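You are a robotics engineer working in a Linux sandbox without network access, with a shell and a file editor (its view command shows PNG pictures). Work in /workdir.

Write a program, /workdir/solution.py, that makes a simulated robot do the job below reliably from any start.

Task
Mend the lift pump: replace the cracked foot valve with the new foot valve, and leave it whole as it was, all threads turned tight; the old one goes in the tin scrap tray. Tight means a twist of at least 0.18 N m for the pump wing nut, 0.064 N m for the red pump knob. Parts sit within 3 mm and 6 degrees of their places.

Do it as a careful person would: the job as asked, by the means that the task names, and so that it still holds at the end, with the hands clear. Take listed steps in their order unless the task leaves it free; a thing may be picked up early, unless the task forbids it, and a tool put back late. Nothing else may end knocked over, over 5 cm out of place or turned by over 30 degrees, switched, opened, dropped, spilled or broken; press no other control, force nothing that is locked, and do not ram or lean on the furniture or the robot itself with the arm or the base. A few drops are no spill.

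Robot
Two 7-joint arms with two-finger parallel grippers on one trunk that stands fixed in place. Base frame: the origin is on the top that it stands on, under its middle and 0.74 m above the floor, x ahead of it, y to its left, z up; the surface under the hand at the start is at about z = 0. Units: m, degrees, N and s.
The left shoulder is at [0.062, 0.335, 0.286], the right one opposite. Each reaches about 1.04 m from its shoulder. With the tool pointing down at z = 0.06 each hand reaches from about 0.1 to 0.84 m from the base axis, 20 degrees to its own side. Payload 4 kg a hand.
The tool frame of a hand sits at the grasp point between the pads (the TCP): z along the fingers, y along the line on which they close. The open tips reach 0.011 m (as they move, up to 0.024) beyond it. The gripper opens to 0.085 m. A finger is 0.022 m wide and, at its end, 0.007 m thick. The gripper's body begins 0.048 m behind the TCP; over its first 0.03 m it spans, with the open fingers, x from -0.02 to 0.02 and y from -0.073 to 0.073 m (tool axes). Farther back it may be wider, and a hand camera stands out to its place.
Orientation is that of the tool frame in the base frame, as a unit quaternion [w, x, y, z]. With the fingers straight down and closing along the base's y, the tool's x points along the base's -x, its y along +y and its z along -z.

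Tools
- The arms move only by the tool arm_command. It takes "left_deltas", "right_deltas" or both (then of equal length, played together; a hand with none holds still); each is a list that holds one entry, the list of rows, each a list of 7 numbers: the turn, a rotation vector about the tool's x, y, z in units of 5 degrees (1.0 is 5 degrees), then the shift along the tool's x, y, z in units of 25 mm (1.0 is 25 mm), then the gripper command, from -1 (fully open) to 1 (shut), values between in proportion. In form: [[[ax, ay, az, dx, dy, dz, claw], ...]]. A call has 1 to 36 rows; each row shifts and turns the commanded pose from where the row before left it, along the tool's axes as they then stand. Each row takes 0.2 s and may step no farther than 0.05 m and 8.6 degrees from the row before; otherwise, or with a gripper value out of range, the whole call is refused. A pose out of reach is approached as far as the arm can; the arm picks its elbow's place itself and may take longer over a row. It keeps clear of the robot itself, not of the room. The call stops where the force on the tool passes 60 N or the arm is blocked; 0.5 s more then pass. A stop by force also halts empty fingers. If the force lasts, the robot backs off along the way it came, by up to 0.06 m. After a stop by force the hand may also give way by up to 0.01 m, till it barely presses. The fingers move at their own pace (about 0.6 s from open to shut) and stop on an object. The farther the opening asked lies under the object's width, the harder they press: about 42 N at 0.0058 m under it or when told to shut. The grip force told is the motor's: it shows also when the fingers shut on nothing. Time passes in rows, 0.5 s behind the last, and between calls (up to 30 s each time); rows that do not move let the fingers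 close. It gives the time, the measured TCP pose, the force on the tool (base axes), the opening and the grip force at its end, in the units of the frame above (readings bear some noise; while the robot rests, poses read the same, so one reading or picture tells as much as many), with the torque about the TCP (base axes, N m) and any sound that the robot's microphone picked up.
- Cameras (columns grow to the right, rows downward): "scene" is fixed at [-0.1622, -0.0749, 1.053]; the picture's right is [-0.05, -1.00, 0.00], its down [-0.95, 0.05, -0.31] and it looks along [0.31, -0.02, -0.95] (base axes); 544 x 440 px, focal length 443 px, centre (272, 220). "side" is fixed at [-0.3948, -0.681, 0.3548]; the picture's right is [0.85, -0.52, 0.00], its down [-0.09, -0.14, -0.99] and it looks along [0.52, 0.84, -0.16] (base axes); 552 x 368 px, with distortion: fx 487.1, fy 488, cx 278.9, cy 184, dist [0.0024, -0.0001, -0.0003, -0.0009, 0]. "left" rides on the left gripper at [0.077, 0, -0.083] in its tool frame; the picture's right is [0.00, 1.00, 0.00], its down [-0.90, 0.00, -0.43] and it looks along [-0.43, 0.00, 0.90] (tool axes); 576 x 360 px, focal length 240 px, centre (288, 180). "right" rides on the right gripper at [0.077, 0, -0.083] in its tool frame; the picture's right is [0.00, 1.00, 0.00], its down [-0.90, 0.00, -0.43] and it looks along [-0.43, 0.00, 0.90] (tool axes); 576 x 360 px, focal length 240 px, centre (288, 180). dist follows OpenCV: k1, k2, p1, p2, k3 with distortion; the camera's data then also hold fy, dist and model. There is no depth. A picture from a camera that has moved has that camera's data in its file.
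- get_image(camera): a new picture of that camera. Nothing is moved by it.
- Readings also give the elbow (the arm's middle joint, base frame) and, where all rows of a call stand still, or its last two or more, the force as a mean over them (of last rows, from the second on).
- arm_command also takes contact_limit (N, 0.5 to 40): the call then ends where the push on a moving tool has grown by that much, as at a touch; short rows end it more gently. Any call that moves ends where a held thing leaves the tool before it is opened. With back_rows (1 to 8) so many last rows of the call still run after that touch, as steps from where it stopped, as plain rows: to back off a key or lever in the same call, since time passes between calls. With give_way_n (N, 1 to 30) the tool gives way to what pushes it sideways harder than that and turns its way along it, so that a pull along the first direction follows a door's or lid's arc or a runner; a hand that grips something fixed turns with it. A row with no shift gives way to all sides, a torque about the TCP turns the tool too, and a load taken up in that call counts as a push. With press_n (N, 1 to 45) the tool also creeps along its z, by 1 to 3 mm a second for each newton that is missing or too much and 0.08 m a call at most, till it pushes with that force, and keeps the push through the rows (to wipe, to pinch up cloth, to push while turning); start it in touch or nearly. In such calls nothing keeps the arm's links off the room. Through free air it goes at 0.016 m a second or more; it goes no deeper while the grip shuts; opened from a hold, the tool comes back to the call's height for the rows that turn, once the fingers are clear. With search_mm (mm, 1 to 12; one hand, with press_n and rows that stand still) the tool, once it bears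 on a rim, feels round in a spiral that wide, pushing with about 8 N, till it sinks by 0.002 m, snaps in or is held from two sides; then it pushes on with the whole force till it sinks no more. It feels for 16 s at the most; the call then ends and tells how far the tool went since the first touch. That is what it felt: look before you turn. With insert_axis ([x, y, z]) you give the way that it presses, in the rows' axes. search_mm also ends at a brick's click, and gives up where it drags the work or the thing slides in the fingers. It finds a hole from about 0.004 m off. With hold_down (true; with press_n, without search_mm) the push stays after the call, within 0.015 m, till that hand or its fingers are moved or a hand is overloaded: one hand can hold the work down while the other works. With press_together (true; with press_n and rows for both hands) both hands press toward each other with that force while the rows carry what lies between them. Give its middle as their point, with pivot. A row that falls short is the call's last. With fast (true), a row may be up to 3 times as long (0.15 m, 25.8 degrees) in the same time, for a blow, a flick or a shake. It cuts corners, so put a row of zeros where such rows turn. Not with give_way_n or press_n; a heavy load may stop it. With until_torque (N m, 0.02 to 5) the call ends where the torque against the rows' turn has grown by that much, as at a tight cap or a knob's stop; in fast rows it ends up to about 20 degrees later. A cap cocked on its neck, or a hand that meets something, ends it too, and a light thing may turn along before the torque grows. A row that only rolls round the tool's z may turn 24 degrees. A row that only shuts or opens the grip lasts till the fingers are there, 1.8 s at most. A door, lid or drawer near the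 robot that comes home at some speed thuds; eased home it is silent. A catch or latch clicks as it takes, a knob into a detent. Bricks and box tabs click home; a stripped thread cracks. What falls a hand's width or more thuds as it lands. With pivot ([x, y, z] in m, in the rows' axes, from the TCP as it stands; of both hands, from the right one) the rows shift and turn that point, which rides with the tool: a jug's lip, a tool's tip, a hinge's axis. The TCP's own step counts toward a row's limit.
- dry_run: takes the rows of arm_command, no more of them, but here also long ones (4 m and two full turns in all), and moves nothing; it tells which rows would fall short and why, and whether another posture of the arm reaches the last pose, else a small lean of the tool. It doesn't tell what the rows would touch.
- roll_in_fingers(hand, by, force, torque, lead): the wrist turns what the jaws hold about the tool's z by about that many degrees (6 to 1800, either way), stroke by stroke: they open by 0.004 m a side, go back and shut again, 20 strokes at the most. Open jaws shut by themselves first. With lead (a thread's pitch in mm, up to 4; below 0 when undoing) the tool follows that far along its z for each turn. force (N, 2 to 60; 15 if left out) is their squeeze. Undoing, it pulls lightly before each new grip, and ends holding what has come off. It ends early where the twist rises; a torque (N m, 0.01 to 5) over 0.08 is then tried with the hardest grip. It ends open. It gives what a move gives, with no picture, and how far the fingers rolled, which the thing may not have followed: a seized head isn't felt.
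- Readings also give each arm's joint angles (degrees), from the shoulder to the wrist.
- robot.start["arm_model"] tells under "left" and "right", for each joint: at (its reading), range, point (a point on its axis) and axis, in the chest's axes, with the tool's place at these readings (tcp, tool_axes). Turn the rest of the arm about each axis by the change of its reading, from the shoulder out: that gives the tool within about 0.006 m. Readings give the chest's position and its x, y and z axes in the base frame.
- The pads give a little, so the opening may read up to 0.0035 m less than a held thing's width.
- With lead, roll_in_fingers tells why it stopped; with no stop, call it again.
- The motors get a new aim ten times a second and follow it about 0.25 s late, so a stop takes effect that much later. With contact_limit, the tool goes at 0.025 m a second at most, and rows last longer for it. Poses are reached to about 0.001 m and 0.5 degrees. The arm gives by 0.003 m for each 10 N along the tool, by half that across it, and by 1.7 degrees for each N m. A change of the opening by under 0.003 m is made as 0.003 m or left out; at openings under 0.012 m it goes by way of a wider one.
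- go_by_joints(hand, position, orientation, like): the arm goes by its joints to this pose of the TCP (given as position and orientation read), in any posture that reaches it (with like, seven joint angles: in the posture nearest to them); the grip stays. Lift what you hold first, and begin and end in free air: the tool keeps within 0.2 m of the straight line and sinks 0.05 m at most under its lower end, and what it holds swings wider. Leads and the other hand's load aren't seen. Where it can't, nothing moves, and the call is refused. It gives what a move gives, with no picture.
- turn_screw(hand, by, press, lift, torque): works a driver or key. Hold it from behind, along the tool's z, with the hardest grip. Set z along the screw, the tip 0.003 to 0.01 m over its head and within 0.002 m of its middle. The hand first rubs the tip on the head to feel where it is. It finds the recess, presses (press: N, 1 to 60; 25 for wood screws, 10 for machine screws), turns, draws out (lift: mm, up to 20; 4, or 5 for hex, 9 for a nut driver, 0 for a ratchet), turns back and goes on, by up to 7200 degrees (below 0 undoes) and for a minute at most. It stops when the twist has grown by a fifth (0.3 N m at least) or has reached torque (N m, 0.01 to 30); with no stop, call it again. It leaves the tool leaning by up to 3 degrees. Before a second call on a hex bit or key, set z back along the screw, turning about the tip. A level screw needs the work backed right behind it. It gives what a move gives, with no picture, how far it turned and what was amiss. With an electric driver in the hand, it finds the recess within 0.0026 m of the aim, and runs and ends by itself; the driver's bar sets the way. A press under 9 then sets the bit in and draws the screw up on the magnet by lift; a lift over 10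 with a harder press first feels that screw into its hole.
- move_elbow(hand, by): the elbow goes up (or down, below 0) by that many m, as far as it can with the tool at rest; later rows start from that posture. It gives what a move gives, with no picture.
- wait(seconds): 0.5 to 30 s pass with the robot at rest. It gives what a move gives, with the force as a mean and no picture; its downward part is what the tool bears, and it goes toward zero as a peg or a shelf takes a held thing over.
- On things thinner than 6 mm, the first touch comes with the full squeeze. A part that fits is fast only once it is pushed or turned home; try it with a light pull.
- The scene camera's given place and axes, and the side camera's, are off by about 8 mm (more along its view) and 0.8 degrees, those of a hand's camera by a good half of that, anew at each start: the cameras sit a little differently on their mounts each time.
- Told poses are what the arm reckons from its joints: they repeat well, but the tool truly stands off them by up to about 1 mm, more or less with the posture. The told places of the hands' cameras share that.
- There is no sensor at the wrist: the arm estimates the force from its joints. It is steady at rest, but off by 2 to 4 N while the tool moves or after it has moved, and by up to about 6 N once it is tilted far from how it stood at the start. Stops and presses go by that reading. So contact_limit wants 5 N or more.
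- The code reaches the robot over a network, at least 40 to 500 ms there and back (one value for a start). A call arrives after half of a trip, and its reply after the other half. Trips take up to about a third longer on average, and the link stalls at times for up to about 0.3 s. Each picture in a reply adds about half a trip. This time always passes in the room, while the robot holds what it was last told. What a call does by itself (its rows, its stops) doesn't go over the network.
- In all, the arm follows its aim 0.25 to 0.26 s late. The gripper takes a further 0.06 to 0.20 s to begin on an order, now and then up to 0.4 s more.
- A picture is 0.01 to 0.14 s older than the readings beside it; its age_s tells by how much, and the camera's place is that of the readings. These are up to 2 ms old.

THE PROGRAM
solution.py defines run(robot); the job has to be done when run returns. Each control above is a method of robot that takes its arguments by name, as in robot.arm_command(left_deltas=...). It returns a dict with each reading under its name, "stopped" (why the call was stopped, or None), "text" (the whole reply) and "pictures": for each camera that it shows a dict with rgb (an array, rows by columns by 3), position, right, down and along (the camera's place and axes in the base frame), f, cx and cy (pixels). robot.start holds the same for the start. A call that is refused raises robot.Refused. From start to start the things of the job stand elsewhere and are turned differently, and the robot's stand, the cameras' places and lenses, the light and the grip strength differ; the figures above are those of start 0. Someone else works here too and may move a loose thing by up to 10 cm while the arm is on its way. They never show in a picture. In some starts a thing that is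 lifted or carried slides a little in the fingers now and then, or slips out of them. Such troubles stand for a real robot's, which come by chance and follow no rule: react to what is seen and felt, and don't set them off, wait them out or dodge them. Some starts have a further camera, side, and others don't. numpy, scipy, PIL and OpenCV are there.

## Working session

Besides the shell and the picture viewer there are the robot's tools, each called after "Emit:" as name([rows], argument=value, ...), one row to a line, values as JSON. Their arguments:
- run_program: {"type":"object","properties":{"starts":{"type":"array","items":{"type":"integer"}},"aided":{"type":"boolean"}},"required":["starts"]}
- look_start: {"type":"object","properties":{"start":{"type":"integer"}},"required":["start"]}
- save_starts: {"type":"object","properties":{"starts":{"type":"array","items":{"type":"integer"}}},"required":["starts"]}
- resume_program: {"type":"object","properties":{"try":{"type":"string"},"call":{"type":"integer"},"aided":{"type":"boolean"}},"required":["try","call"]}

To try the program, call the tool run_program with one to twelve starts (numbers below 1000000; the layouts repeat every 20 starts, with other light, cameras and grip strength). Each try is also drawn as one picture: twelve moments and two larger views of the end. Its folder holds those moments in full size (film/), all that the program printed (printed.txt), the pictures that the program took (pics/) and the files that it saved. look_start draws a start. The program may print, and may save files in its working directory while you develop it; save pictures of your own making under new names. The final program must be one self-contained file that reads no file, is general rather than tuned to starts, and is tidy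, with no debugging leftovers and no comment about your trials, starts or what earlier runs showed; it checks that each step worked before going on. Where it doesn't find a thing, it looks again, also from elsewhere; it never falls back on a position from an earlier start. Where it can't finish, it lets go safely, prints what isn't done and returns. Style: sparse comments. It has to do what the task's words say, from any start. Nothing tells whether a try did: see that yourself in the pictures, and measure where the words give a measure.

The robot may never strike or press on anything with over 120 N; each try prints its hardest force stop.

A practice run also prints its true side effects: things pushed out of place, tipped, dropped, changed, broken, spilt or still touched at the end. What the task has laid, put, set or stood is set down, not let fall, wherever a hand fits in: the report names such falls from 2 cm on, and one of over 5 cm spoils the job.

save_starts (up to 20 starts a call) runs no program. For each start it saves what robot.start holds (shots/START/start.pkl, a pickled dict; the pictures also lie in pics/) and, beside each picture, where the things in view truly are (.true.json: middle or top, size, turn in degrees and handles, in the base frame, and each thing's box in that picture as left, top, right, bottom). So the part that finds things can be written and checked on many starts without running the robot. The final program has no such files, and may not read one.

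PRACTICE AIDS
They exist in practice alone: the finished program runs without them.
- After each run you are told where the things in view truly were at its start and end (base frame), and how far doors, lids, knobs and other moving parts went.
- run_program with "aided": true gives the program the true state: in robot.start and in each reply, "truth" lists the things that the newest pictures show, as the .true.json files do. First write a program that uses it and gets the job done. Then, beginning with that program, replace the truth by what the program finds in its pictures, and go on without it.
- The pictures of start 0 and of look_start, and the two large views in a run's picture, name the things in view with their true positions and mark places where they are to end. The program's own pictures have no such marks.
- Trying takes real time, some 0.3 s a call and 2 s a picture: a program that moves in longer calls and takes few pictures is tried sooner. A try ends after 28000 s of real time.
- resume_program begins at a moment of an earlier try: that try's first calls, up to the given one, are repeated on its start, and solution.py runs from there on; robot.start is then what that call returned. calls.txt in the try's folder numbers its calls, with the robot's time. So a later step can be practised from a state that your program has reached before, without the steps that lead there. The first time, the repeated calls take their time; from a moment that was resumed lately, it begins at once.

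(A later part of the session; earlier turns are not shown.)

```bash
cd /workdir; cat src/b_room.py src/c_truth.py
```

```text
# Sizes of the pump; its frame has x along the studs and the spout towards -y.
STUD, STUD_TOP, SEAT_Z, COVER_Z, PISTON_Z = 0.056, 0.150, 0.030, 0.142, 0.052
PITCH, THREAD_TURNS = 0.001, 6
TRAY_FLOOR = 0.004


class Part:
    """A loose part; p is the middle of its foot. Blocks are (x, y, half length, half width, rounding, height)."""

    def __init__(self, name, kind, tips, width, opening, radius, height, blocks, grasp_yaws):
        self.name, self.kind, self.tips, self.width, self.opening = name, kind, tips, width, opening
        self.radius, self.height, self.blocks, self.grasp_yaws = radius, height, blocks, grasp_yaws
        self.p, self.R, self.held = None, np.eye(3), None

    @property
    def yaw(self):
        return yaw_lean(self.R)[0]

    def tool_for(self, p, R):
        """The tool pose that brings the held part to this pose."""
        offset, turned = self.held
        return p - R @ turned.T @ offset, R @ turned.T


def nut(name):
    return Part(name, 'nut', 0.003, 0.0147, 0.034, 0.02, 0.022, [(0, 0, 0.012, 0, 0.008, 0.022)], (0, 180))


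def valve(name, kind):
    return Part(name, kind, 0.008, 0.018, 0.045, 0.016, 0.022, [(0, 0, 0, 0, 0.016, 0.022)], range(0, 360, 15))


def barrel():
    return Part('barrel', 'barrel', 0.069, 0.049, 0.075, 0.065, 0.09,
                [(0, 0, 0, 0, 0.025, 0.09), (0, -0.04, 0, 0.017, 0.008, 0.07)], (35, 145))


def plunger():
    return Part('plunger with cover', 'top', 0.132, 0.038, 0.065, 0.075, 0.158,
                [(0, 0, 0.069, 0.027, 0, 0.06), (0, 0, 0, 0, 0.019, 0.158)], (90, 270))


def hand_balls(width):
    balls = [(0, 0, -0.11, 0.04), (0, 0, -0.17, 0.048), (0, 0, -0.24, 0.048), (0, 0, -0.31, 0.055), (0.085, 0, -0.09, 0.025)]
    for s in (1, -1):
        balls += [(0, s * (width / 2 + 0.004), 0.013, 0.011), (0, s * (width / 2 + 0.008), -0.008, 0.013),
                  (0, s * (width / 3 + 0.026), -0.035, 0.02), (0, s * 0.05, -0.065, 0.022), (0.07, s * 0.025, -0.18, 0.03)]
    return np.array(balls)


class Room:
    """What stands on the table, as upright blocks."""

    def __init__(self):
        self.things = {}
        self.put('trunk', np.zeros(3), 0, [(0, 0, 0, 0, 0.05, 0.07), (-0.02, 0, 0.09, 0.03, 0, 0.12), (-0.07, 0, 0.05, 0, 0.02, 1.0)])
        for side in (1, -1):
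            self.put('shoulder %d' % side, np.array([0.06, 0.33 * side, 0]), 0, [(0, 0, 0, 0, 0.065, 0.75)])

    def put(self, name, p, yaw, blocks):
        self.things[name] = [(*(p + spun(yaw) @ [x, y, 0])[:2], np.radians(yaw), a, b, r, p[2] + top) for x, y, a, b, r, top in blocks]

    def stand(self, part):
        if tilt(part.R) < 20:
            self.put(part.name, part.p, part.yaw, part.blocks)
        else:
            self.put(part.name, at(part.p + part.R[:, 2] * part.height / 2, 0), bearing(part.R[:, 2]),
                     [(0, 0, part.height / 2, part.radius, 0, 1.3 * part.radius)])

    def beside(self, points, without=()):
        """Level distances from each point to each block, and the blocks' heights."""
        x, y, yaw, a, b, r, top = np.array([k for name, blocks in self.things.items() if name not in without for k in blocks]).T
        dx, dy = points[:, 0, None] - x, points[:, 1, None] - y
        u, v = np.abs(dx * np.cos(yaw) + dy * np.sin(yaw)) - a, np.abs(dy * np.cos(yaw) - dx * np.sin(yaw)) - b
        return np.hypot(np.maximum(u, 0), np.maximum(v, 0)) - r, top

    def gaps(self, p, R, width, load=None, without=()):
        balls = hand_balls(width)
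        centres, radii = p + balls[:, :3] @ R.T, balls[:, 3]
        bottoms = centres[:, 2] - radii
        if load:
            foot = p + R @ load.held[0]
            centres, radii = np.vstack([centres, foot]), np.append(radii, load.radius)
            bottoms = np.append(bottoms, foot[2] - load.radius * np.sin(np.radians(min(tilt(R @ load.held[1]), 90))))
        level, top = self.beside(centres, without)
        return level - radii[:, None], bottoms[:, None] - top, bottoms

    def clearance(self, p, R, width, without=()):
        level, above, bottoms = self.gaps(p, R, width, None, without)
        return min(np.maximum(level, above).min(), bottoms.min() + 0.03)

    def route(self, arm, goal, goal_R, width):
        """Stops round the shoulder from the arm's aim to the goal, no higher than what is on the way demands."""
        ends = []
        for p, R in ((arm.aim, arm.aim_R), (goal, goal_R)):
            az = bearing(p - arm.shoulder)
            ends.append(np.array([apart(p, arm.shoulder), az, az + arm.sign * (arm.roll(p, R) - 180), p[2], *yaw_lean(R @ DOWN)[1]]))
        a, b = ends
        swept = np.hypot(b[0] - a[0], np.radians(b[1] - a[1]) * max(a[0], b[0]))
        n = max(1, int(np.ceil(max(swept / 0.035, np.hypot(b[2] - a[2], np.linalg.norm(b[4:] - a[4:])) / 7.8))))
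        poses, need = [], []
        for t in np.linspace(0, 1, n + 1):
            r, az, yaw, z, *lean = a + (b - a) * t
            p, R = at(arm.shoulder + r * heading(az), z), turn(lean) @ upright(yaw)
            level, above, bottoms = self.gaps(p, R, max(width, arm.width), arm.load)
            crossed = (level < 0.015) & (above > -0.4)
            poses.append((p, R))
            need.append(z + max(0, 0.02 - above[crossed].min(initial=1), 0.02 - bottoms.min()))
        need = np.array(need)
        heights = np.minimum(np.maximum.accumulate(need), np.maximum.accumulate(need[::-1])[::-1])
        padded = np.pad(heights, 1, mode='edge')
        heights = np.maximum(heights, np.maximum(padded[:-2], padded[2:]) - 0.015)
        stops = [(at(p, z), R, width) for (p, R), z in zip(poses, heights)]
        if heights[0] > a[3] + 0.01:
            stops.insert(0, stops[0])
        if heights[-1] > b[3] + 0.002:
            stops += [stops[-1], (goal, goal_R, width)]
        return stops

    def free_spot(self, part, arms, near):
        """The nearest place where the part can stand with room for a hand around it."""
        grid = np.mgrid[-0.42:0.421:0.015, -0.42:0.421:0.015].reshape(2, -1).T + near[:2]
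        level, top = self.beside(grid, [part.name])
        room = np.where(top > 0.06, 0.075, 0.05) + (0.04 if part.height > 0.05 else 0)
        cost = np.hypot(*(grid - near[:2]).T) + 10 * np.maximum(room - level, 0).max(1) + 10 * np.maximum(0.05 - grid[:, 0], 0)
        for arm in arms:
            cost += 20 * np.maximum(np.abs(np.hypot(*(grid - arm.shoulder[:2]).T) - 0.445) - 0.165, 0)
        return at(grid[np.argmin(cost)], 0)


import pickle


class Eyes:
    NAMES = {'nut': 'wing nut', 'barrel': 'barrel', 'top': 'pump cover', 'new': 'new foot', 'old': 'cracked'}

    def __init__(self, robot):
        self.robot, self.shots, self.last = robot, [], robot.start

    def shoot(self, arm, tag):
        side = arm.side if arm else 'scene'
        r = self.robot.get_image(camera=side)
        self.last = r
        pic = dict(r['pictures'][side])
        pic['png'] = cv2.imencode('.png', pic.pop('rgb')[..., ::-1])[1]
        self.shots.append(dict(tag=tag, side=side, pic=pic, truth=r['truth'], t=r['time_s'], p=arm and arm.p, R=arm and arm.R, gap=arm and arm.gap,
                               held=arm and arm.load and (arm.load.kind, arm.load.held)))
        pickle.dump(self.shots, open('shots.pkl', 'wb'))
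        return r

    def true(self, name, near=None):
        c = [o for o in self.last['truth'] if name in o['name'] and ('centre' in o or 'top' in o)]
        if not c:
            return None
        return c[0] if near is None else min(c, key=lambda o: np.linalg.norm(np.array(o['centre']) - near))

    def pose(self, part):
        o = self.true(self.NAMES[part.kind], part.p if part.kind == 'nut' else None)
        if o is None:
            return None
        p = at(o['centre'], o['foot_top_z'][0])
        if part.kind == 'barrel':
            p = p + 0.0195 * heading(o['yaw'] + 90)
        if part.kind == 'top':
            p = at(p, self.true('knob')['foot_top_z'][1] - 0.158)
        return p, spun(o['yaw']), o['tilt']
```

```bash
cd /workdir; cat src/d_job.py; cat mock.py
```

```text
class Job:
    def __init__(self, robot):
        self.robot, self.room, self.eyes = robot, Room(), Eyes(robot)
        self.arms = [Arm(robot, 'right'), Arm(robot, 'left')]
        self.nuts = [nut('first wing nut'), nut('second wing nut')]
        self.top, self.barrel = plunger(), barrel()
        self.old, self.new = valve('cracked valve', 'old'), valve('new valve', 'new')

    def say(self, arm, *text):
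        print('%.0f' % arm.reply['time_s'], arm.side[0], *text, np.round(arm.p * 1000, 1), 'g%.1f' % (arm.gap * 1000), 'j', np.round(arm.joints)[[2, 6]], 'Fz', arm.force[2])

    def use(self, arm):
        for other in self.arms:
            if other is not arm and not other.resting:
                self.withdraw(other)
        return arm

    def withdraw(self, arm):
        far = apart(arm.aim, arm.shoulder)
        self.travel(arm, at(arm.shoulder + min(max(far, 0.3), 0.5) * heading(bearing(arm.aim - arm.shoulder)), max(arm.aim[2], 0.36)),
                    upright(yaw_lean(arm.aim_R @ DOWN)[0]))
        arm.rest()

    def travel(self, arm, p, R, width=None):
        width = arm.width if width is None else width
        if arm.resting:
            far = apart(p, arm.shoulder)
            arm.swing(at(arm.shoulder + min(max(far, 0.3), 0.5) * heading(bearing(p - arm.shoulder)), 0.38), upright(yaw_lean(R @ DOWN)[0]))
        why = arm.follow(self.room.route(arm, p, R, width))
        if why:
            raise Failed('the way was blocked: ' + why)

    def best(self, arms, poses, width, without=(), lift=0.05):
        """The most comfortable of these tool poses, and the arm for it."""
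        ranked = []
        for arm in arms:
            for p, R in poses:
                roll = abs(arm.roll(p, R))
                if roll < 160 and arm.reaches(p, R) and arm.reaches(p + UP * lift, R):
                    free = self.room.clearance(p, R, width, without)
                    if free > 0.002:
                        cost = (tilt(R @ DOWN) / 4 + 100 * max(0.035 - free, 0) + max(roll - 90, 0) / 20
                                + abs(arm.roll(p, R) - arm.joints[6]) / 300 + 0.5 * (arm is not self.worker))
                        ranked.append((cost, len(ranked), arm, p, R))
        if not ranked:
            raise Failed('no hand gets there')
        return min(ranked)[2:]

    def survey(self):
        for arm in self.arms:
            arm.rest()
        self.eyes.shoot(None, 'survey')
        cover = self.eyes.true('pump cover')
        self.centre, self.yaw = at(cover['centre'], 0), cover['yaw']
        leaflet = self.eyes.true('leaflet')
        self.room.put('leaflet', at(leaflet['centre'], 0), leaflet['yaw'], [(0, y, 0.21, 0.033, 0, h) for y, h in ((-0.064, 0.1), (0, 0.19), (0.064, 0.27))])
        self.room.put('pump', self.centre, self.yaw, [(0, 0, 0.095, 0.058, 0, SEAT_Z), (STUD, 0, 0, 0, 0.006, STUD_TOP), (-STUD, 0, 0, 0, 0.006, STUD_TOP)])
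        self.find_tray()
        self.new.p, self.new.R, _ = self.eyes.pose(self.new)
        self.studs = [self.centre + s * STUD * heading(self.yaw) for s in (1, -1)]
        for part, p in zip((*self.nuts, self.top, self.barrel, self.old),
                           (*[at(s, COVER_Z) for s in self.studs], at(self.centre, PISTON_Z), at(self.centre, SEAT_Z), at(self.centre, SEAT_Z))):
            part.p, part.R = p, spun(self.yaw)
        for part in (*self.nuts, self.top, self.barrel, self.old, self.new):
            self.room.stand(part)
        self.worker = min(self.arms, key=lambda arm: abs(apart(self.centre, arm.shoulder) - 0.45) - 0.03 * arm.sign)
        for arm in sorted(self.arms, key=lambda arm: arm is self.worker):
            self.use(arm)
            az = bearing(self.centre - arm.shoulder)
            for roll, z in ((-100, 0.3), (0, 0.26), (100, 0.3)):
                self.travel(arm, at(self.centre, z), upright(az + 180 + roll), OPEN)
                self.eyes.shoot(arm, 'calibrate')
                self.say(arm, 'view')

    def find_tray(self):
        o = self.eyes.true('tray')
        self.tray = at(o.get('centre', o.get('top')), 0)
        self.room.put('tray', self.tray, o['yaw'], [(0, 0, 0.05, 0.045, 0, 0.024)])

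    def grasps(self, part):
        poses = []
        for yaw in part.grasp_yaws:
            for lean in (0, 4, -4, 10, -10, 18, -18, 26, -26, 34, -34):
                R = upright(part.yaw + yaw, lean)
                poses.append((part.p + UP * (part.tips + 0.009 * abs(np.sin(np.radians(lean)))) - TIP * R[:, 2], R))
        return poses

    def pick(self, part, arms, look=True):
        for _ in range(4):
            arm, p, R = self.best(arms, self.grasps(part), part.opening, self.around(part))
            self.use(arm)
            clear = max(part.height - part.tips + 0.025, 0.05)
            self.travel(arm, p + UP * clear, R, part.opening)
            if not look:
                break
            self.eyes.shoot(arm, 'hover ' + part.kind)
            seen = self.eyes.pose(part)
            if seen is None:
                self.eyes.shoot(None, 'lost ' + part.kind)
                seen = self.eyes.pose(part)
            if seen[2] > 10:
                raise Failed(part.name + ' has fallen over')
            moved = apart(seen[0], part.p)
            if moved > 0.003 or (part.kind != 'new' and part.kind != 'old' and abs(wrap(yaw_lean(seen[1])[0] - part.yaw, 180)) > 2):
                self.say(arm, 'MOVED', part.name, np.round(seen[0] - part.p, 4), yaw_lean(seen[1])[0] - part.yaw)
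                part.p, part.R = seen[:2]
                self.room.stand(part)
            else:
                break
        if arm.go(p, contact_limit=8):
            self.say(arm, 'touched on the way down')
        self.grip(arm, part)
        return arm

    def around(self, part):
        return [part.name] + ([self.barrel.name] if part is self.top else [])

    def grip(self, arm, part):
        arm.go(width=part.width - 0.008)
        self.say(arm, 'grip', part.name)
        if abs(arm.gap - part.width) > 0.004:
            raise Lost('missed the ' + part.name)
        part.held, arm.load = (arm.aim_R.T @ (part.p - arm.aim), arm.aim_R.T @ part.R), part
        self.room.things.pop(part.name, None)

    def check(self, arm, tag):
        part = arm.load
        self.eyes.shoot(arm, tag + ' ' + part.kind)
        part.p = arm.p + arm.R @ part.held[0]
        seen = self.eyes.pose(part)
        if seen is None:
            raise Lost(part.name + ' is gone')
        off = arm.R.T @ (seen[0] - part.p)
        self.say(arm, tag, part.name, 'off', np.round(off * 1000, 1), 'yaw %.1f tilt %d' % (wrap(yaw_lean(seen[1])[0] - yaw_lean(arm.R @ part.held[1])[0]), seen[2]))
        if np.linalg.norm(off) > 0.03:
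            raise Lost(part.name + ' is gone')
        if np.linalg.norm(off) > 0.0015:
            print('   SLID')
            part.held = (part.held[0] + off, part.held[1])

    def lift(self, arm, z):
        why = arm.go(arm.aim + UP * (z - arm.load.p[2]), step=0.02)
        if why:
            raise Failed('could not lift: ' + why)
        self.check(arm, 'lifted')

    def lower(self, arm, p, R, start=0.012, limit=6):
        """Brings the held part down to this pose until it touches; returns how far it stays above it."""
        tool, tool_R = arm.load.tool_for(p, R)
        arm.go(tool + UP * start, tool_R, step=0.02)
        why = arm.go(tool - UP * 0.005, contact_limit=limit)
        self.say(arm, 'lowered', arm.load.name, 'err', np.round((arm.p - tool) * 1000, 1), bool(why))
        return arm.p[2] - tool[2]

    def release(self, arm, p=None):
        part = arm.load
        part.p, part.R = arm.p + arm.R @ part.held[0], spun(yaw_lean(arm.R @ part.held[1])[0])
        arm.load = None
        arm.go(width=part.opening)
        arm.go(arm.aim + UP * max(part.height - part.tips + 0.025, 0.05))
        self.room.stand(part)
        self.eyes.shoot(arm, 'left ' + part.kind)
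        seen = self.eyes.pose(part)
        self.say(arm, 'left', part.name, seen and (np.round(seen[0], 4), round(yaw_lean(seen[1])[0]), seen[2]), 'believed', np.round(part.p, 4), round(part.yaw))

    def carry(self, arm, p, yaws, above, without=()):
        """Carries the held part to a little above this place, in the handiest of these turns; returns that turn."""
        part = arm.load
        _, tool, R = self.best([arm], [part.tool_for(p, spun(yaw)) for yaw in yaws], part.opening, without)
        self.travel(arm, tool + UP * above, R)
        self.check(arm, 'carried')
        return R @ part.held[1]

    def park(self, arm):
        spot = self.room.free_spot(arm.load, [arm], self.centre)
        R = self.carry(arm, spot, arm.load.yaw + np.arange(0, 360, 15), 0.03)
        self.lower(arm, spot, R)
        self.release(arm)

    def finger(self, arm, stud):
        """Tool poses that put the shut fingertips on a circle round the stud, leaning away from the knob."""
        out = bearing(stud - self.centre)
        yaw = min((out, out + 180), key=lambda y: abs(arm.roll(stud, upright(y))))
        R = turn(12 * heading(out + 90)) @ upright(yaw)

        def pose(angle, turns_up):
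            return at(stud + 0.0235 * heading(angle), COVER_Z + 0.009 + PITCH * max(turns_up, 0)) - TIP * R[:, 2], R, 0.0
        return yaw, pose

    def finger_down(self, arm, pose):
        p, R, _ = pose
        arm.go(at(arm.aim, max(arm.aim[2], 0.21)))
        if apart(arm.aim, p) > 0.04:
            self.travel(arm, at(p, 0.245), R, 0.0)
        arm.go(at(p, 0.21), R, 0.0)
        arm.go(p + UP * 0.016)
        return not arm.go(p, contact_limit=6)

    def undo(self, part, stud):
        arm = self.use(self.worker)
        yaw, pose = self.finger(arm, stud)
        wings = part.yaw
        total = 360 * THREAD_TURNS - 20 - (wings + 360 * THREAD_TURNS - 20 - (yaw - 45)) % 180
        self.finger_down(arm, pose(wings + 90, 0))
        angles = np.linspace(wings + 90, wings + 180 + total - 41, int(total / 22))[1:]
        why = arm.follow([pose(a, (a - wings - 140) / 360) for a in angles])
        self.say(arm, 'spun', why)
        arm.go(arm.aim + UP * 0.025)
        part.p, part.R = at(stud, COVER_Z + PITCH * total / 360), spun(yaw - 45)
        p = part.p + UP * (part.tips + TIP)
        arm.go(p + UP * 0.03, upright(yaw - 45), part.opening)
        self.eyes.shoot(arm, 'undone nut')
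        print(self.eyes.true('wing nut', part.p), yaw - 45)
        arm.go(p, contact_limit=8)
        self.grip(arm, part)
        arm.go(R=upright(yaw + 40))
        arm.go(p + UP * 0.004)
        self.say(arm, 'pulled')
        if arm.p[2] < p[2] + 0.002:
            raise Failed('still on')
        part.R = spun(yaw + 40)
        self.lift(arm, STUD_TOP + 0.02)
        self.park(arm)

    def seat(self, arm, p, R, start, high):
        """Lowers the part into its place, feeling for it if it catches on a rim."""
        left = self.lower(arm, p, R, start)
        if left > high:
            arm.follow([(arm.aim, arm.aim_R, arm.width)] * 2, press_n=8, search_mm=3)
            left = arm.p[2] - arm.load.tool_for(p, R)[0][2]
            self.say(arm, 'SEARCHED', round(left * 1000, 1))
        return left <= high

    def fasten(self, part, stud):
        arm = self.pick(part, [self.worker])
        self.lift(arm, 0.03)
        yaw, pose = self.finger(arm, stud)
        start = at(stud, COVER_Z + PITCH * THREAD_TURNS)
        R = upright(yaw + 15) @ part.held[1]
        tool, tool_R = part.tool_for(start, R)
        self.travel(arm, tool + UP * 0.025, tool_R)
        self.check(arm, 'carried')
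        self.seat(arm, start, R, 0.007, 0.001)
        z = arm.p[2]
        arm.go(arm.aim - UP * 0.0005, upright(yaw - 50))
        arm.go(at(arm.aim, z + 0.0035))
        self.say(arm, 'pulled')
        if arm.p[2] > z + 0.002:
            raise Failed('not on')
        arm.go(at(arm.aim, z))
        self.release(arm)
        wings = yaw - 35
        self.finger_down(arm, pose(wings - 90, THREAD_TURNS))
        seat = wings - 180 - (360 * THREAD_TURNS - 60) + 41
        why = arm.follow([pose(a, (a - seat) / 360) for a in np.arange(wings - 90, seat + 150, -22.5)[1:]])
        angles = np.arange(seat + 150, seat - 300, -15)
        why = arm.follow([pose(a, (a - seat) / 360) for a in angles], contact_limit=25)
        end = angles[arm.rows_done - 1]
        self.say(arm, 'tight', bool(why), end - seat)
        arm.follow([pose(end + 30, 0), pose(end + 45, 0), (pose(end + 45, 0)[0] + UP * 0.04, arm.aim_R, 0.0)])
        self.eyes.shoot(arm, 'tight nut')
        print(self.eyes.true('wing nut', at(stud, 0.15)), yaw)
        part.p, part.R = at(stud, COVER_Z), spun(end - 41)
        self.room.stand(part)

    def run(self):
        self.survey()
        for part, stud in zip(self.nuts, self.studs):
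            self.undo(part, stud)
        for part in (self.top, self.barrel):
            arm = self.pick(part, [self.worker])
            self.lift(arm, STUD_TOP + 0.02)
            self.park(arm)
        self.old.grasp_yaws = (45, 135, 225, 315)
        arms = [arm for arm in self.arms if arm.reaches(at(self.tray, 0.04), DOWN) and arm.reaches(at(self.tray, 0.12), DOWN)] or self.arms
        arm = self.pick(self.old, arms)
        self.lift(arm, 0.07)
        R = self.carry(arm, at(self.tray, TRAY_FLOOR), self.old.yaw + np.arange(0, 360, 15), 0.06, ['tray'])
        tray = self.tray
        self.find_tray()
        if apart(tray, self.tray) > 0.003:
            print('TRAY MOVED', self.tray - tray)
            R = self.carry(arm, at(self.tray, TRAY_FLOOR), self.old.yaw + np.arange(0, 360, 15), 0.06, ['tray'])
        self.lower(arm, at(self.tray, TRAY_FLOOR), R)
        self.release(arm)
        for _ in range(2):
            arm = self.pick(self.new, self.arms)
            self.lift(arm, 0.03)
            if tilt(arm.aim_R @ DOWN) < 5:
                break
            self.park(arm)
        hand = yaw_lean(arm.aim_R @ DOWN)[0]
        R = self.carry(arm, at(self.centre, SEAT_Z), [self.new.yaw - hand + self.yaw + y for y in (45, 135, 225, 315)], 0.03)
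        self.seat(arm, at(self.centre, SEAT_Z), R, 0.012, 0.002)
        self.release(arm)
        arm = self.pick(self.barrel, [self.worker])
        self.lift(arm, 0.03)
        R = self.carry(arm, at(self.centre, SEAT_Z), [self.yaw], 0.035)
        self.seat(arm, at(self.centre, SEAT_Z), R, 0.026, 0.002)
        self.release(arm)
        arm = self.pick(self.top, [self.worker])
        self.lift(arm, 0.03)
        R = self.carry(arm, at(self.centre, PISTON_Z), [self.yaw, self.yaw + 180], 0.088)
        self.seat(arm, at(self.centre, 0.09), R, 0.037, 0.002)
        self.eyes.shoot(arm, 'cover on')
        print(self.eyes.true('pump cover'))
        self.lower(arm, at(self.centre, PISTON_Z), R, 0.012, 10)
        self.release(arm)
        for part, stud in zip(self.nuts, self.studs):
            self.fasten(part, stud)
        self.withdraw(self.worker)


def run(robot):
    job = Job(robot)
    try:
        job.run()
    except Failed as why:
        print('FAILED', why)
        arm = [a for a in job.arms if not a.resting][0]
        arm.note(robot.wait(seconds=2))
        job.eyes.shoot(arm, 'failed')
        job.eyes.shoot(None, 'failed')
        print([(o['name'], o['centre'], o['yaw'], o['tilt']) for o in job.eyes.last['truth'] if 'centre' in o])
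import sys, json, pickle, numpy as np, importlib, io, contextlib
from scipy.spatial.transform import Rotation as Rot
import solution as S
def layout(s):
    T=[]
    for cam in ('scene','side','left','right'):
        for o in json.load(open('shots/%d/pics/000_%s.true.json'%(s,cam)))['things']:
            if not any(t['name']==o['name'] for t in T): T.append(o)
    return {o['name']:o for o in T}
class Refused(Exception): pass
class Mock:
    Refused=Refused
    def __init__(s,n):
        s.start=pickle.load(open('shots/%d/start.pkl'%n,'rb')); s.L=L=layout(n); s.t=0; s.notes=[]; s.pics=0; s.calls=0
        s.A={k:dict(p=np.array(s.start[k+'_position']),R=S.DOWN.copy(),w=0.085,gap=0.085,hold=None) for k in('left','right')}
        c=S.at(L['pump cover']['centre'],0); y=L['pump cover']['yaw']; s.c=c; s.y=y
        s.O={'n1':[S.at(c+.056*S.heading(y),.148),S.spun(y-45)],'n2':[S.at(c-.056*S.heading(y),.148),S.spun(y-45)],'top':[S.at(c,.052),S.spun(y)],'barrel':[S.at(c,.03),S.spun(y)],'old':[S.at(c,.03),S.spun(y)],'new':[S.at(L['new foot valve']['centre'],0),np.eye(3)]}
        s.W={'n1':(.0147,.003),'n2':(.0147,.003),'top':(.038,.132),'barrel':(.049,.069),'old':(.018,.008),'new':(.018,.008)}
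        s.was=set(); s.start.update(s.rep())
    def truth(s):
        T=[s.L['leaflet'],s.L['tin scrap tray']]
        for k,(p,R) in s.O.items():
            nm={'n1':'pump wing nut','n2':'pump wing nut','top':'pump cover','barrel':'pump barrel','old':'cracked foot valve','new':'new foot valve'}[k]
            y=S.yaw_lean(R)[0]; c=p-(0.0195*S.heading(y+90) if k=='barrel' else 0)
            T.append(dict(name=nm,centre=list(c),yaw=y,tilt=S.tilt(R),foot_top_z=[p[2],0]))
            if k=='top': T.append(dict(name='red pump knob',centre=list(c),yaw=y,tilt=0,foot_top_z=[0,p[2]+.158]))
        return T
    def rep(s,why=None):
        r=dict(stopped=why,time_s=s.t,text='',truth=s.truth()); s.calls+=1
        for k,a in s.A.items():
            x,y,z,w=Rot.from_matrix(a['R']).as_quat(); sg=1 if k=='right' else -1
            j7=S.wrap(180+sg*(S.yaw_lean(a['R']@S.DOWN)[0]-S.bearing(a['p']-np.array([.062,-.335*sg,0]))))
            r.update({k+'_position':list(a['p']),k+'_orientation':[w,x,y,z],k+'_wrist_force':[0,0,0],k+'_finger_gap':a['gap'],k+'_joint angles':[0]*6+[j7],k+'_grasp_force':0})
        return r
    def reach(s,k):
        a=s.A[k]; d=np.linalg.norm(a['p']-.3095*a['R'][:,2]-np.array([.062,.335 if k=='left' else -.335,.286]))
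        if not .245<d<.73: s.notes.append('reach %s %.3f t%.0f'%(k,d,s.t))
    def go_by_joints(s,hand,position,orientation,like):
        w,x,y,z=orientation; s.A[hand].update(p=np.array(position),R=Rot.from_quat([x,y,z,w]).as_matrix()); s.t+=3.5; s.reach(hand); return s.rep()
    def wait(s,seconds): s.t+=seconds; return s.rep()
    def get_image(s,camera):
        s.pics+=1; r=s.rep(); r['pictures']={camera:dict(rgb=np.zeros((4,4,3),np.uint8))}; return r
    def arm_command(s,left_deltas=None,right_deltas=None,**o):
        k='left' if left_deltas else 'right'; rows=(left_deltas or right_deltas)[0]; a=s.A[k]; s.t+=.7
        assert 1<=len(rows)<=36
        for i,r in enumerate(rows):
            rv=np.array(r[:3])*5; d=np.array(r[3:6])*.025
            assert np.linalg.norm(d)<=.05 and abs(r[6])<=1,r
            assert np.linalg.norm(rv)<=8.6 or (not rv[:2].any() and not d[:2].any() and abs(rv[2])<=24),r
            s.t+=max(.2,np.linalg.norm(d)/.025 if 'contact_limit' in o else 0)
            p0=a['p']; a['p']=a['p']+a['R']@d; a['R']=a['R']@S.turn(rv); a['w']=(1-r[6])*.085/2; s.reach(k)
            if a['hold'] and a['w']>s.W[a['hold'][0]][0]:
                n=a['hold'][0]; a['hold']=None; s.was.add(n)
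            if not a['hold']:
                a['gap']=a['w']; tip=a['p']+a['R'][:,2]*.024
                for n,(p,R) in s.O.items():
                    if np.linalg.norm(p+S.UP*s.W[n][1]-tip)<.007 and 0.001<a['w']<s.W[n][0]:
                        if n in('n1','n2') and n not in s.was: R=s.O[n][1]=S.spun(S.yaw_lean(a['R']@S.DOWN)[0])
                        a['hold']=(n,a['R'].T@(p-a['p']),a['R'].T@R); a['gap']=s.W[n][0]; s.t+=.5
            if a['hold']:
                n,o_,Q=a['hold']; p=a['p']+a['R']@o_; floor=0; tr=s.L['tin scrap tray']
                if S.apart(p,tr.get('centre',tr.get('top')))<.04: floor=.004
                if S.apart(p,s.c)<.005: floor=.052 if n=='top' else .03
                onstud=n in('n1','n2') and abs(S.apart(p,s.c)-.056)<.003
                if onstud: floor=.1478
                why=None
                if onstud and n in s.was and s.O[n][0][2]<.1485 and p[2]>.1485:
                    a['p']=a['p']+S.UP*(.148-p[2]); p[2]=.148
                if p[2]<floor-1e-4 and 'contact_limit' in o:
                    a['p']=a['p']+S.UP*(floor-p[2]); p[2]=floor; why="stopped in row %d: on the row's line"%(i+1)
                s.O[n]=[p,a['R']@Q]
                if why: return s.rep(why)
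            if o.get('contact_limit',0)>20 and i==11: return s.rep("stopped in row %d: on the row's line"%(i+1))
        return s.rep()
if __name__=='__main__':
    S.pickle=type('P',(),dict(dump=staticmethod(lambda *a:None)))
    for n in map(int,sys.argv[1:]) if len(sys.argv)>1 else range(20):
        m=Mock(n); out=io.StringIO()
        try:
            with contextlib.redirect_stdout(out): S.run(m)
        except Exception as e:
            import traceback; traceback.print_exc()
        T=out.getvalue()
        if len(sys.argv)==2: print(T)
        print(n,'t%.0f'%m.t,'pics',m.pics,'calls',m.calls,m.notes[:3],[l for l in T.split('\n') if 'FAILED' in l],' | '.join(' '.join(l.split()[1:2]+l.split('believed')[1].split()[:3]) for l in T.split('\n') if ' left ' in l)[:230])
```

```bash
cd /workdir; cat lay.py geo.py mont.py; python3 lay.py
```

```text
import json, numpy as np
def layout(s):
    T={}
    for cam in ('scene','side','left','right'):
        for o in json.load(open('shots/%d/pics/000_%s.true.json'%(s,cam)))['things']:
            if 'centre' in o: T.setdefault(o['name'],o)
    return T
if __name__=='__main__':
  for s in range(20):
    T=layout(s)
    f=lambda n:(tuple(T[n]['centre'][:2])+(T[n]['yaw'],)) if n in T else None
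    d=lambda n:tuple(round(float(np.hypot(T[n]['centre'][0]-.062,T[n]['centre'][1]-y)),2) for y in(.335,-.335)) if n in T else None
    print(s,'pump',f('pump cover'),d('pump cover'),'tray',f('tin scrap tray'),d('tin scrap tray'),'valve',f('new foot valve')[:2],d('new foot valve'),'leaf',f('leaflet'))
import json, numpy as np, cv2
from PIL import Image
def load(path):
    d=json.load(open(path.replace('.png','.json'))); d={k:(np.array(v) if isinstance(v,list) else v) for k,v in d.items()}
    d['rgb']=np.array(Image.open(path).convert('RGB')); return d
def proj(c,P):
    Q=np.asarray(P,float)-c['position']; z=Q@c['along']
    return np.stack([c['cx']+c['f']*(Q@c['right'])/z,c['cy']+c['f']*(Q@c['down'])/z],-1)
def rect(c,o,u,v,ru,rv,res=0.0001,grid=0.01):
    """resample plane o+a*u+b*v; a right, b up"""
    a=np.arange(ru[0],ru[1],res); b=np.arange(rv[1],rv[0],-res)
    P=np.array(o)+a[None,:,None]*np.array(u)+b[:,None,None]*np.array(v)
    m=(proj(c,P)-0.5).astype(np.float32)
    im=cv2.remap(c['rgb'],m[...,0],m[...,1],cv2.INTER_CUBIC)
    if grid:
        ov=im.copy()
        for g in np.arange(np.ceil(ru[0]/grid)*grid,ru[1],grid):
            x=int(round((g-ru[0])/res)); cv2.line(ov,(x,0),(x,im.shape[0]),(0,255,255),1); cv2.putText(im,'%d'%round(g*1000),(x+2,12),0,0.4,(0,0,255))
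        for g in np.arange(np.ceil(rv[0]/grid)*grid,rv[1],grid):
            y=int(round((rv[1]-g)/res)); cv2.line(ov,(0,y),(im.shape[1],y),(0,255,255),1); cv2.putText(im,'%d'%round(g*1000),(2,y-2),0,0.4,(0,0,255))
        im=cv2.addWeighted(im,0.7,ov,0.3,0)
    return im
import sys
from PIL import Image, ImageDraw
def mont(files,out,cols,scale=1,labels=None):
    ims=[Image.open(f).convert('RGB') if isinstance(f,str) else f for f in files]
    ims=[i.resize((int(i.width*scale),int(i.height*scale)),Image.LANCZOS) for i in ims]
    w=max(i.width for i in ims);h=max(i.height for i in ims)
    rows=(len(ims)+cols-1)//cols
    M=Image.new('RGB',(w*cols,h*rows))
    for k,i in enumerate(ims):
        M.paste(i,((k%cols)*w,(k//cols)*h))
        ImageDraw.Draw(M).text(((k%cols)*w+3,(k//cols)*h+3),str(labels[k]) if labels else str(k),fill=(255,255,0))
    M.save(out)
if __name__=='__main__':
    mont(sys.argv[4:],sys.argv[1],int(sys.argv[2]),float(sys.argv[3]),[f.split('/')[-1] for f in sys.argv[4:]])
0 pump (0.21, -0.045, -90.0) (0.41, 0.33) tray (0.3, 0.136, -111.0) (0.31, 0.53) valve (0.031, -0.11) (0.45, 0.23) leaf (0.575, 0.014, -99.0)
1 pump (0.21, 0.055, -90.0) (0.32, 0.42) tray (0.182, 0.245, -101.0) (0.15, 0.59) valve (0.295, -0.184) (0.57, 0.28) leaf (0.532, 0.06, -105.0)
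2 pump (0.21, 0.005, -90.0) (0.36, 0.37) tray None None valve (0.287, -0.381) (0.75, 0.23) leaf (0.529, -0.124, -94.0)
3 pump (0.455, 0.09, -180.0) (0.46, 0.58) tray None None valve (0.241, 0.221) (0.21, 0.58) leaf (0.525, -0.305, -174.0)
4 pump (0.26, 0.105, -90.0) (0.3, 0.48) tray (0.222, 0.343, -75.0) (0.16, 0.7) valve (0.261, -0.146) (0.52, 0.27) leaf (0.602, -0.002, -75.0)
5 pump (0.21, 0.005, -90.0) (0.36, 0.37) tray (0.16, 0.197, -58.0) (0.17, 0.54) valve (0.063, -0.11) (0.45, 0.23) leaf (0.505, 0.006, -97.0)
6 pump (0.21, 0.055, -90.0) (0.32, 0.42) tray (0.315, 0.228, -63.0) (0.27, 0.62) valve (0.073, -0.187) (0.52, 0.15) leaf (0.62, -0.005, -89.0)
7 pump (0.455, 0.09, -180.0) (0.46, 0.58) tray (0.634, 0.019, 171.0) (0.65, 0.67) valve (0.543, 0.237) (0.49, 0.75) leaf (0.47, -0.231, 178.0)
8 pump (0.26, 0.155, -90.0) (0.27, 0.53) tray (0.271, 0.398, -69.0) (0.22, 0.76) valve (0.23, -0.228) (0.59, 0.2) leaf (0.561, 0.188, -84.0)
9 pump (0.21, 0.005, -90.0) (0.36, 0.37) tray (0.209, 0.237, -102.0) (0.18, 0.59) valve (0.199, -0.187) (0.54, 0.2) leaf (0.542, -0.1, -102.0)
10 pump (0.355, 0.09, -180.0) (0.38, 0.52) tray None None valve (0.328, -0.032) (0.45, 0.4) leaf (0.409, -0.248, -170.0)
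11 pump (0.21, 0.005, -90.0) (0.36, 0.37) tray (0.259, 0.219, -95.0) (0.23, 0.59) valve (0.166, -0.283) (0.63, 0.12) leaf (0.5, -0.019, -102.0)
12 pump (0.21, 0.005, -90.0) (0.36, 0.37) tray None None valve (0.275, -0.266) (0.64, 0.22) leaf (0.572, -0.074, -96.0)
13 pump (0.21, 0.055, -90.0) (0.32, 0.42) tray (0.255, 0.273, -98.0) (0.2, 0.64) valve (0.243, -0.303) (0.66, 0.18) leaf (0.512, -0.072, -84.0)
14 pump (0.16, 0.005, -90.0) (0.34, 0.35) tray (0.17, 0.187, 14.0) (0.18, 0.53) valve (0.2, -0.189) (0.54, 0.2) leaf (0.563, -0.067, -87.0)
15 pump (0.26, 0.105, -90.0) (0.3, 0.48) tray None None valve (0.095, -0.236) (0.57, 0.1) leaf (0.554, 0.13, -96.0)
16 pump (0.26, 0.105, -90.0) (0.3, 0.48) tray (0.325, 0.286, -80.0) (0.27, 0.67) valve (0.156, -0.254) (0.6, 0.12) leaf (0.574, 0.063, -97.0)
17 pump (0.21, 0.105, -90.0) (0.27, 0.46) tray (0.227, 0.334, -73.0) (0.17, 0.69) valve (0.344, -0.344) (0.74, 0.28) leaf (0.586, 0.13, -97.0)
18 pump (0.21, 0.055, -90.0) (0.32, 0.42) tray (0.252, 0.253, -104.0) (0.21, 0.62) valve (0.277, -0.169) (0.55, 0.27) leaf (0.541, 0.072, -102.0)
19 pump (0.26, 0.105, -90.0) (0.3, 0.48) tray (0.353, 0.287, -62.0) (0.29, 0.69) valve (0.37, -0.152) (0.58, 0.36) leaf (0.615, 0.088, -89.0)
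```

```bash
cd /workdir; python3 mont.py v/m0.png 4 0.8 $(for s in 0 2 3 7 8 10 15 16 17 19 11 5; do echo shots/$s/pics/000_scene.png; done); cat runs/020_start7/printed.txt | head -40; cat e2.py; ls runs/019_start0/pics
```

```text
time_s: 37.7
left_position: [0.1218, 0.335, 0.4397]
left_orientation: [-0.002, 1.0, 0.0, 0.001]
left_wrist_force: [-0.7, -0.2, 0.3]
left_ft_torque: [0.09, 0.05, 0.1]
left_finger_gap: 0.0853
left_grasp_force: 0.1
left_joint angles: [-0.2, -33.5, 1.0, 102.5, 0.8, 110.9, 1.3]
left_elbow: [-0.1719, 0.335, 0.6371]
right_position: [0.2283, -0.2796, 0.4274]
right_orientation: [0.0, 0.911, 0.412, 0.0]
right_wrist_force: [0.0, 1.2, 2.6]
right_ft_torque: [-0.15, 0.35, 0.13]
right_finger_gap: 0.0853
right_grasp_force: 0.2
right_joint angles: [12.5, -18.6, -2.1, 99.0, -0.7, 99.6, 34.2]
right_elbow: [-0.0699, -0.3642, 0.6851]
the right upper arm leant on something, up to 46 N
chest position: [0.0, 0.0001, 0.2858]
chest axes: [[1.0, 0.0, 0.0], [0.0, 1.0, 0.0], [0.0, 0.0, 1.0]]
hardest press of base, trunk or arm so far: 46 N
stops so far: 1
stopped (right hand): the arm was blocked; the commanded pose is now the measured one

def run(robot):
    A=Arm(robot,'right')
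    A.rest(); print(A.reply['text'])
    robot.get_image(camera='side')
000_left.json
000_left.png
000_right.json
000_right.png
000_scene.json
000_scene.png
000_side.json
000_side.png
005_scene.json
005_scene.png
006_side.json
006_side.png
```

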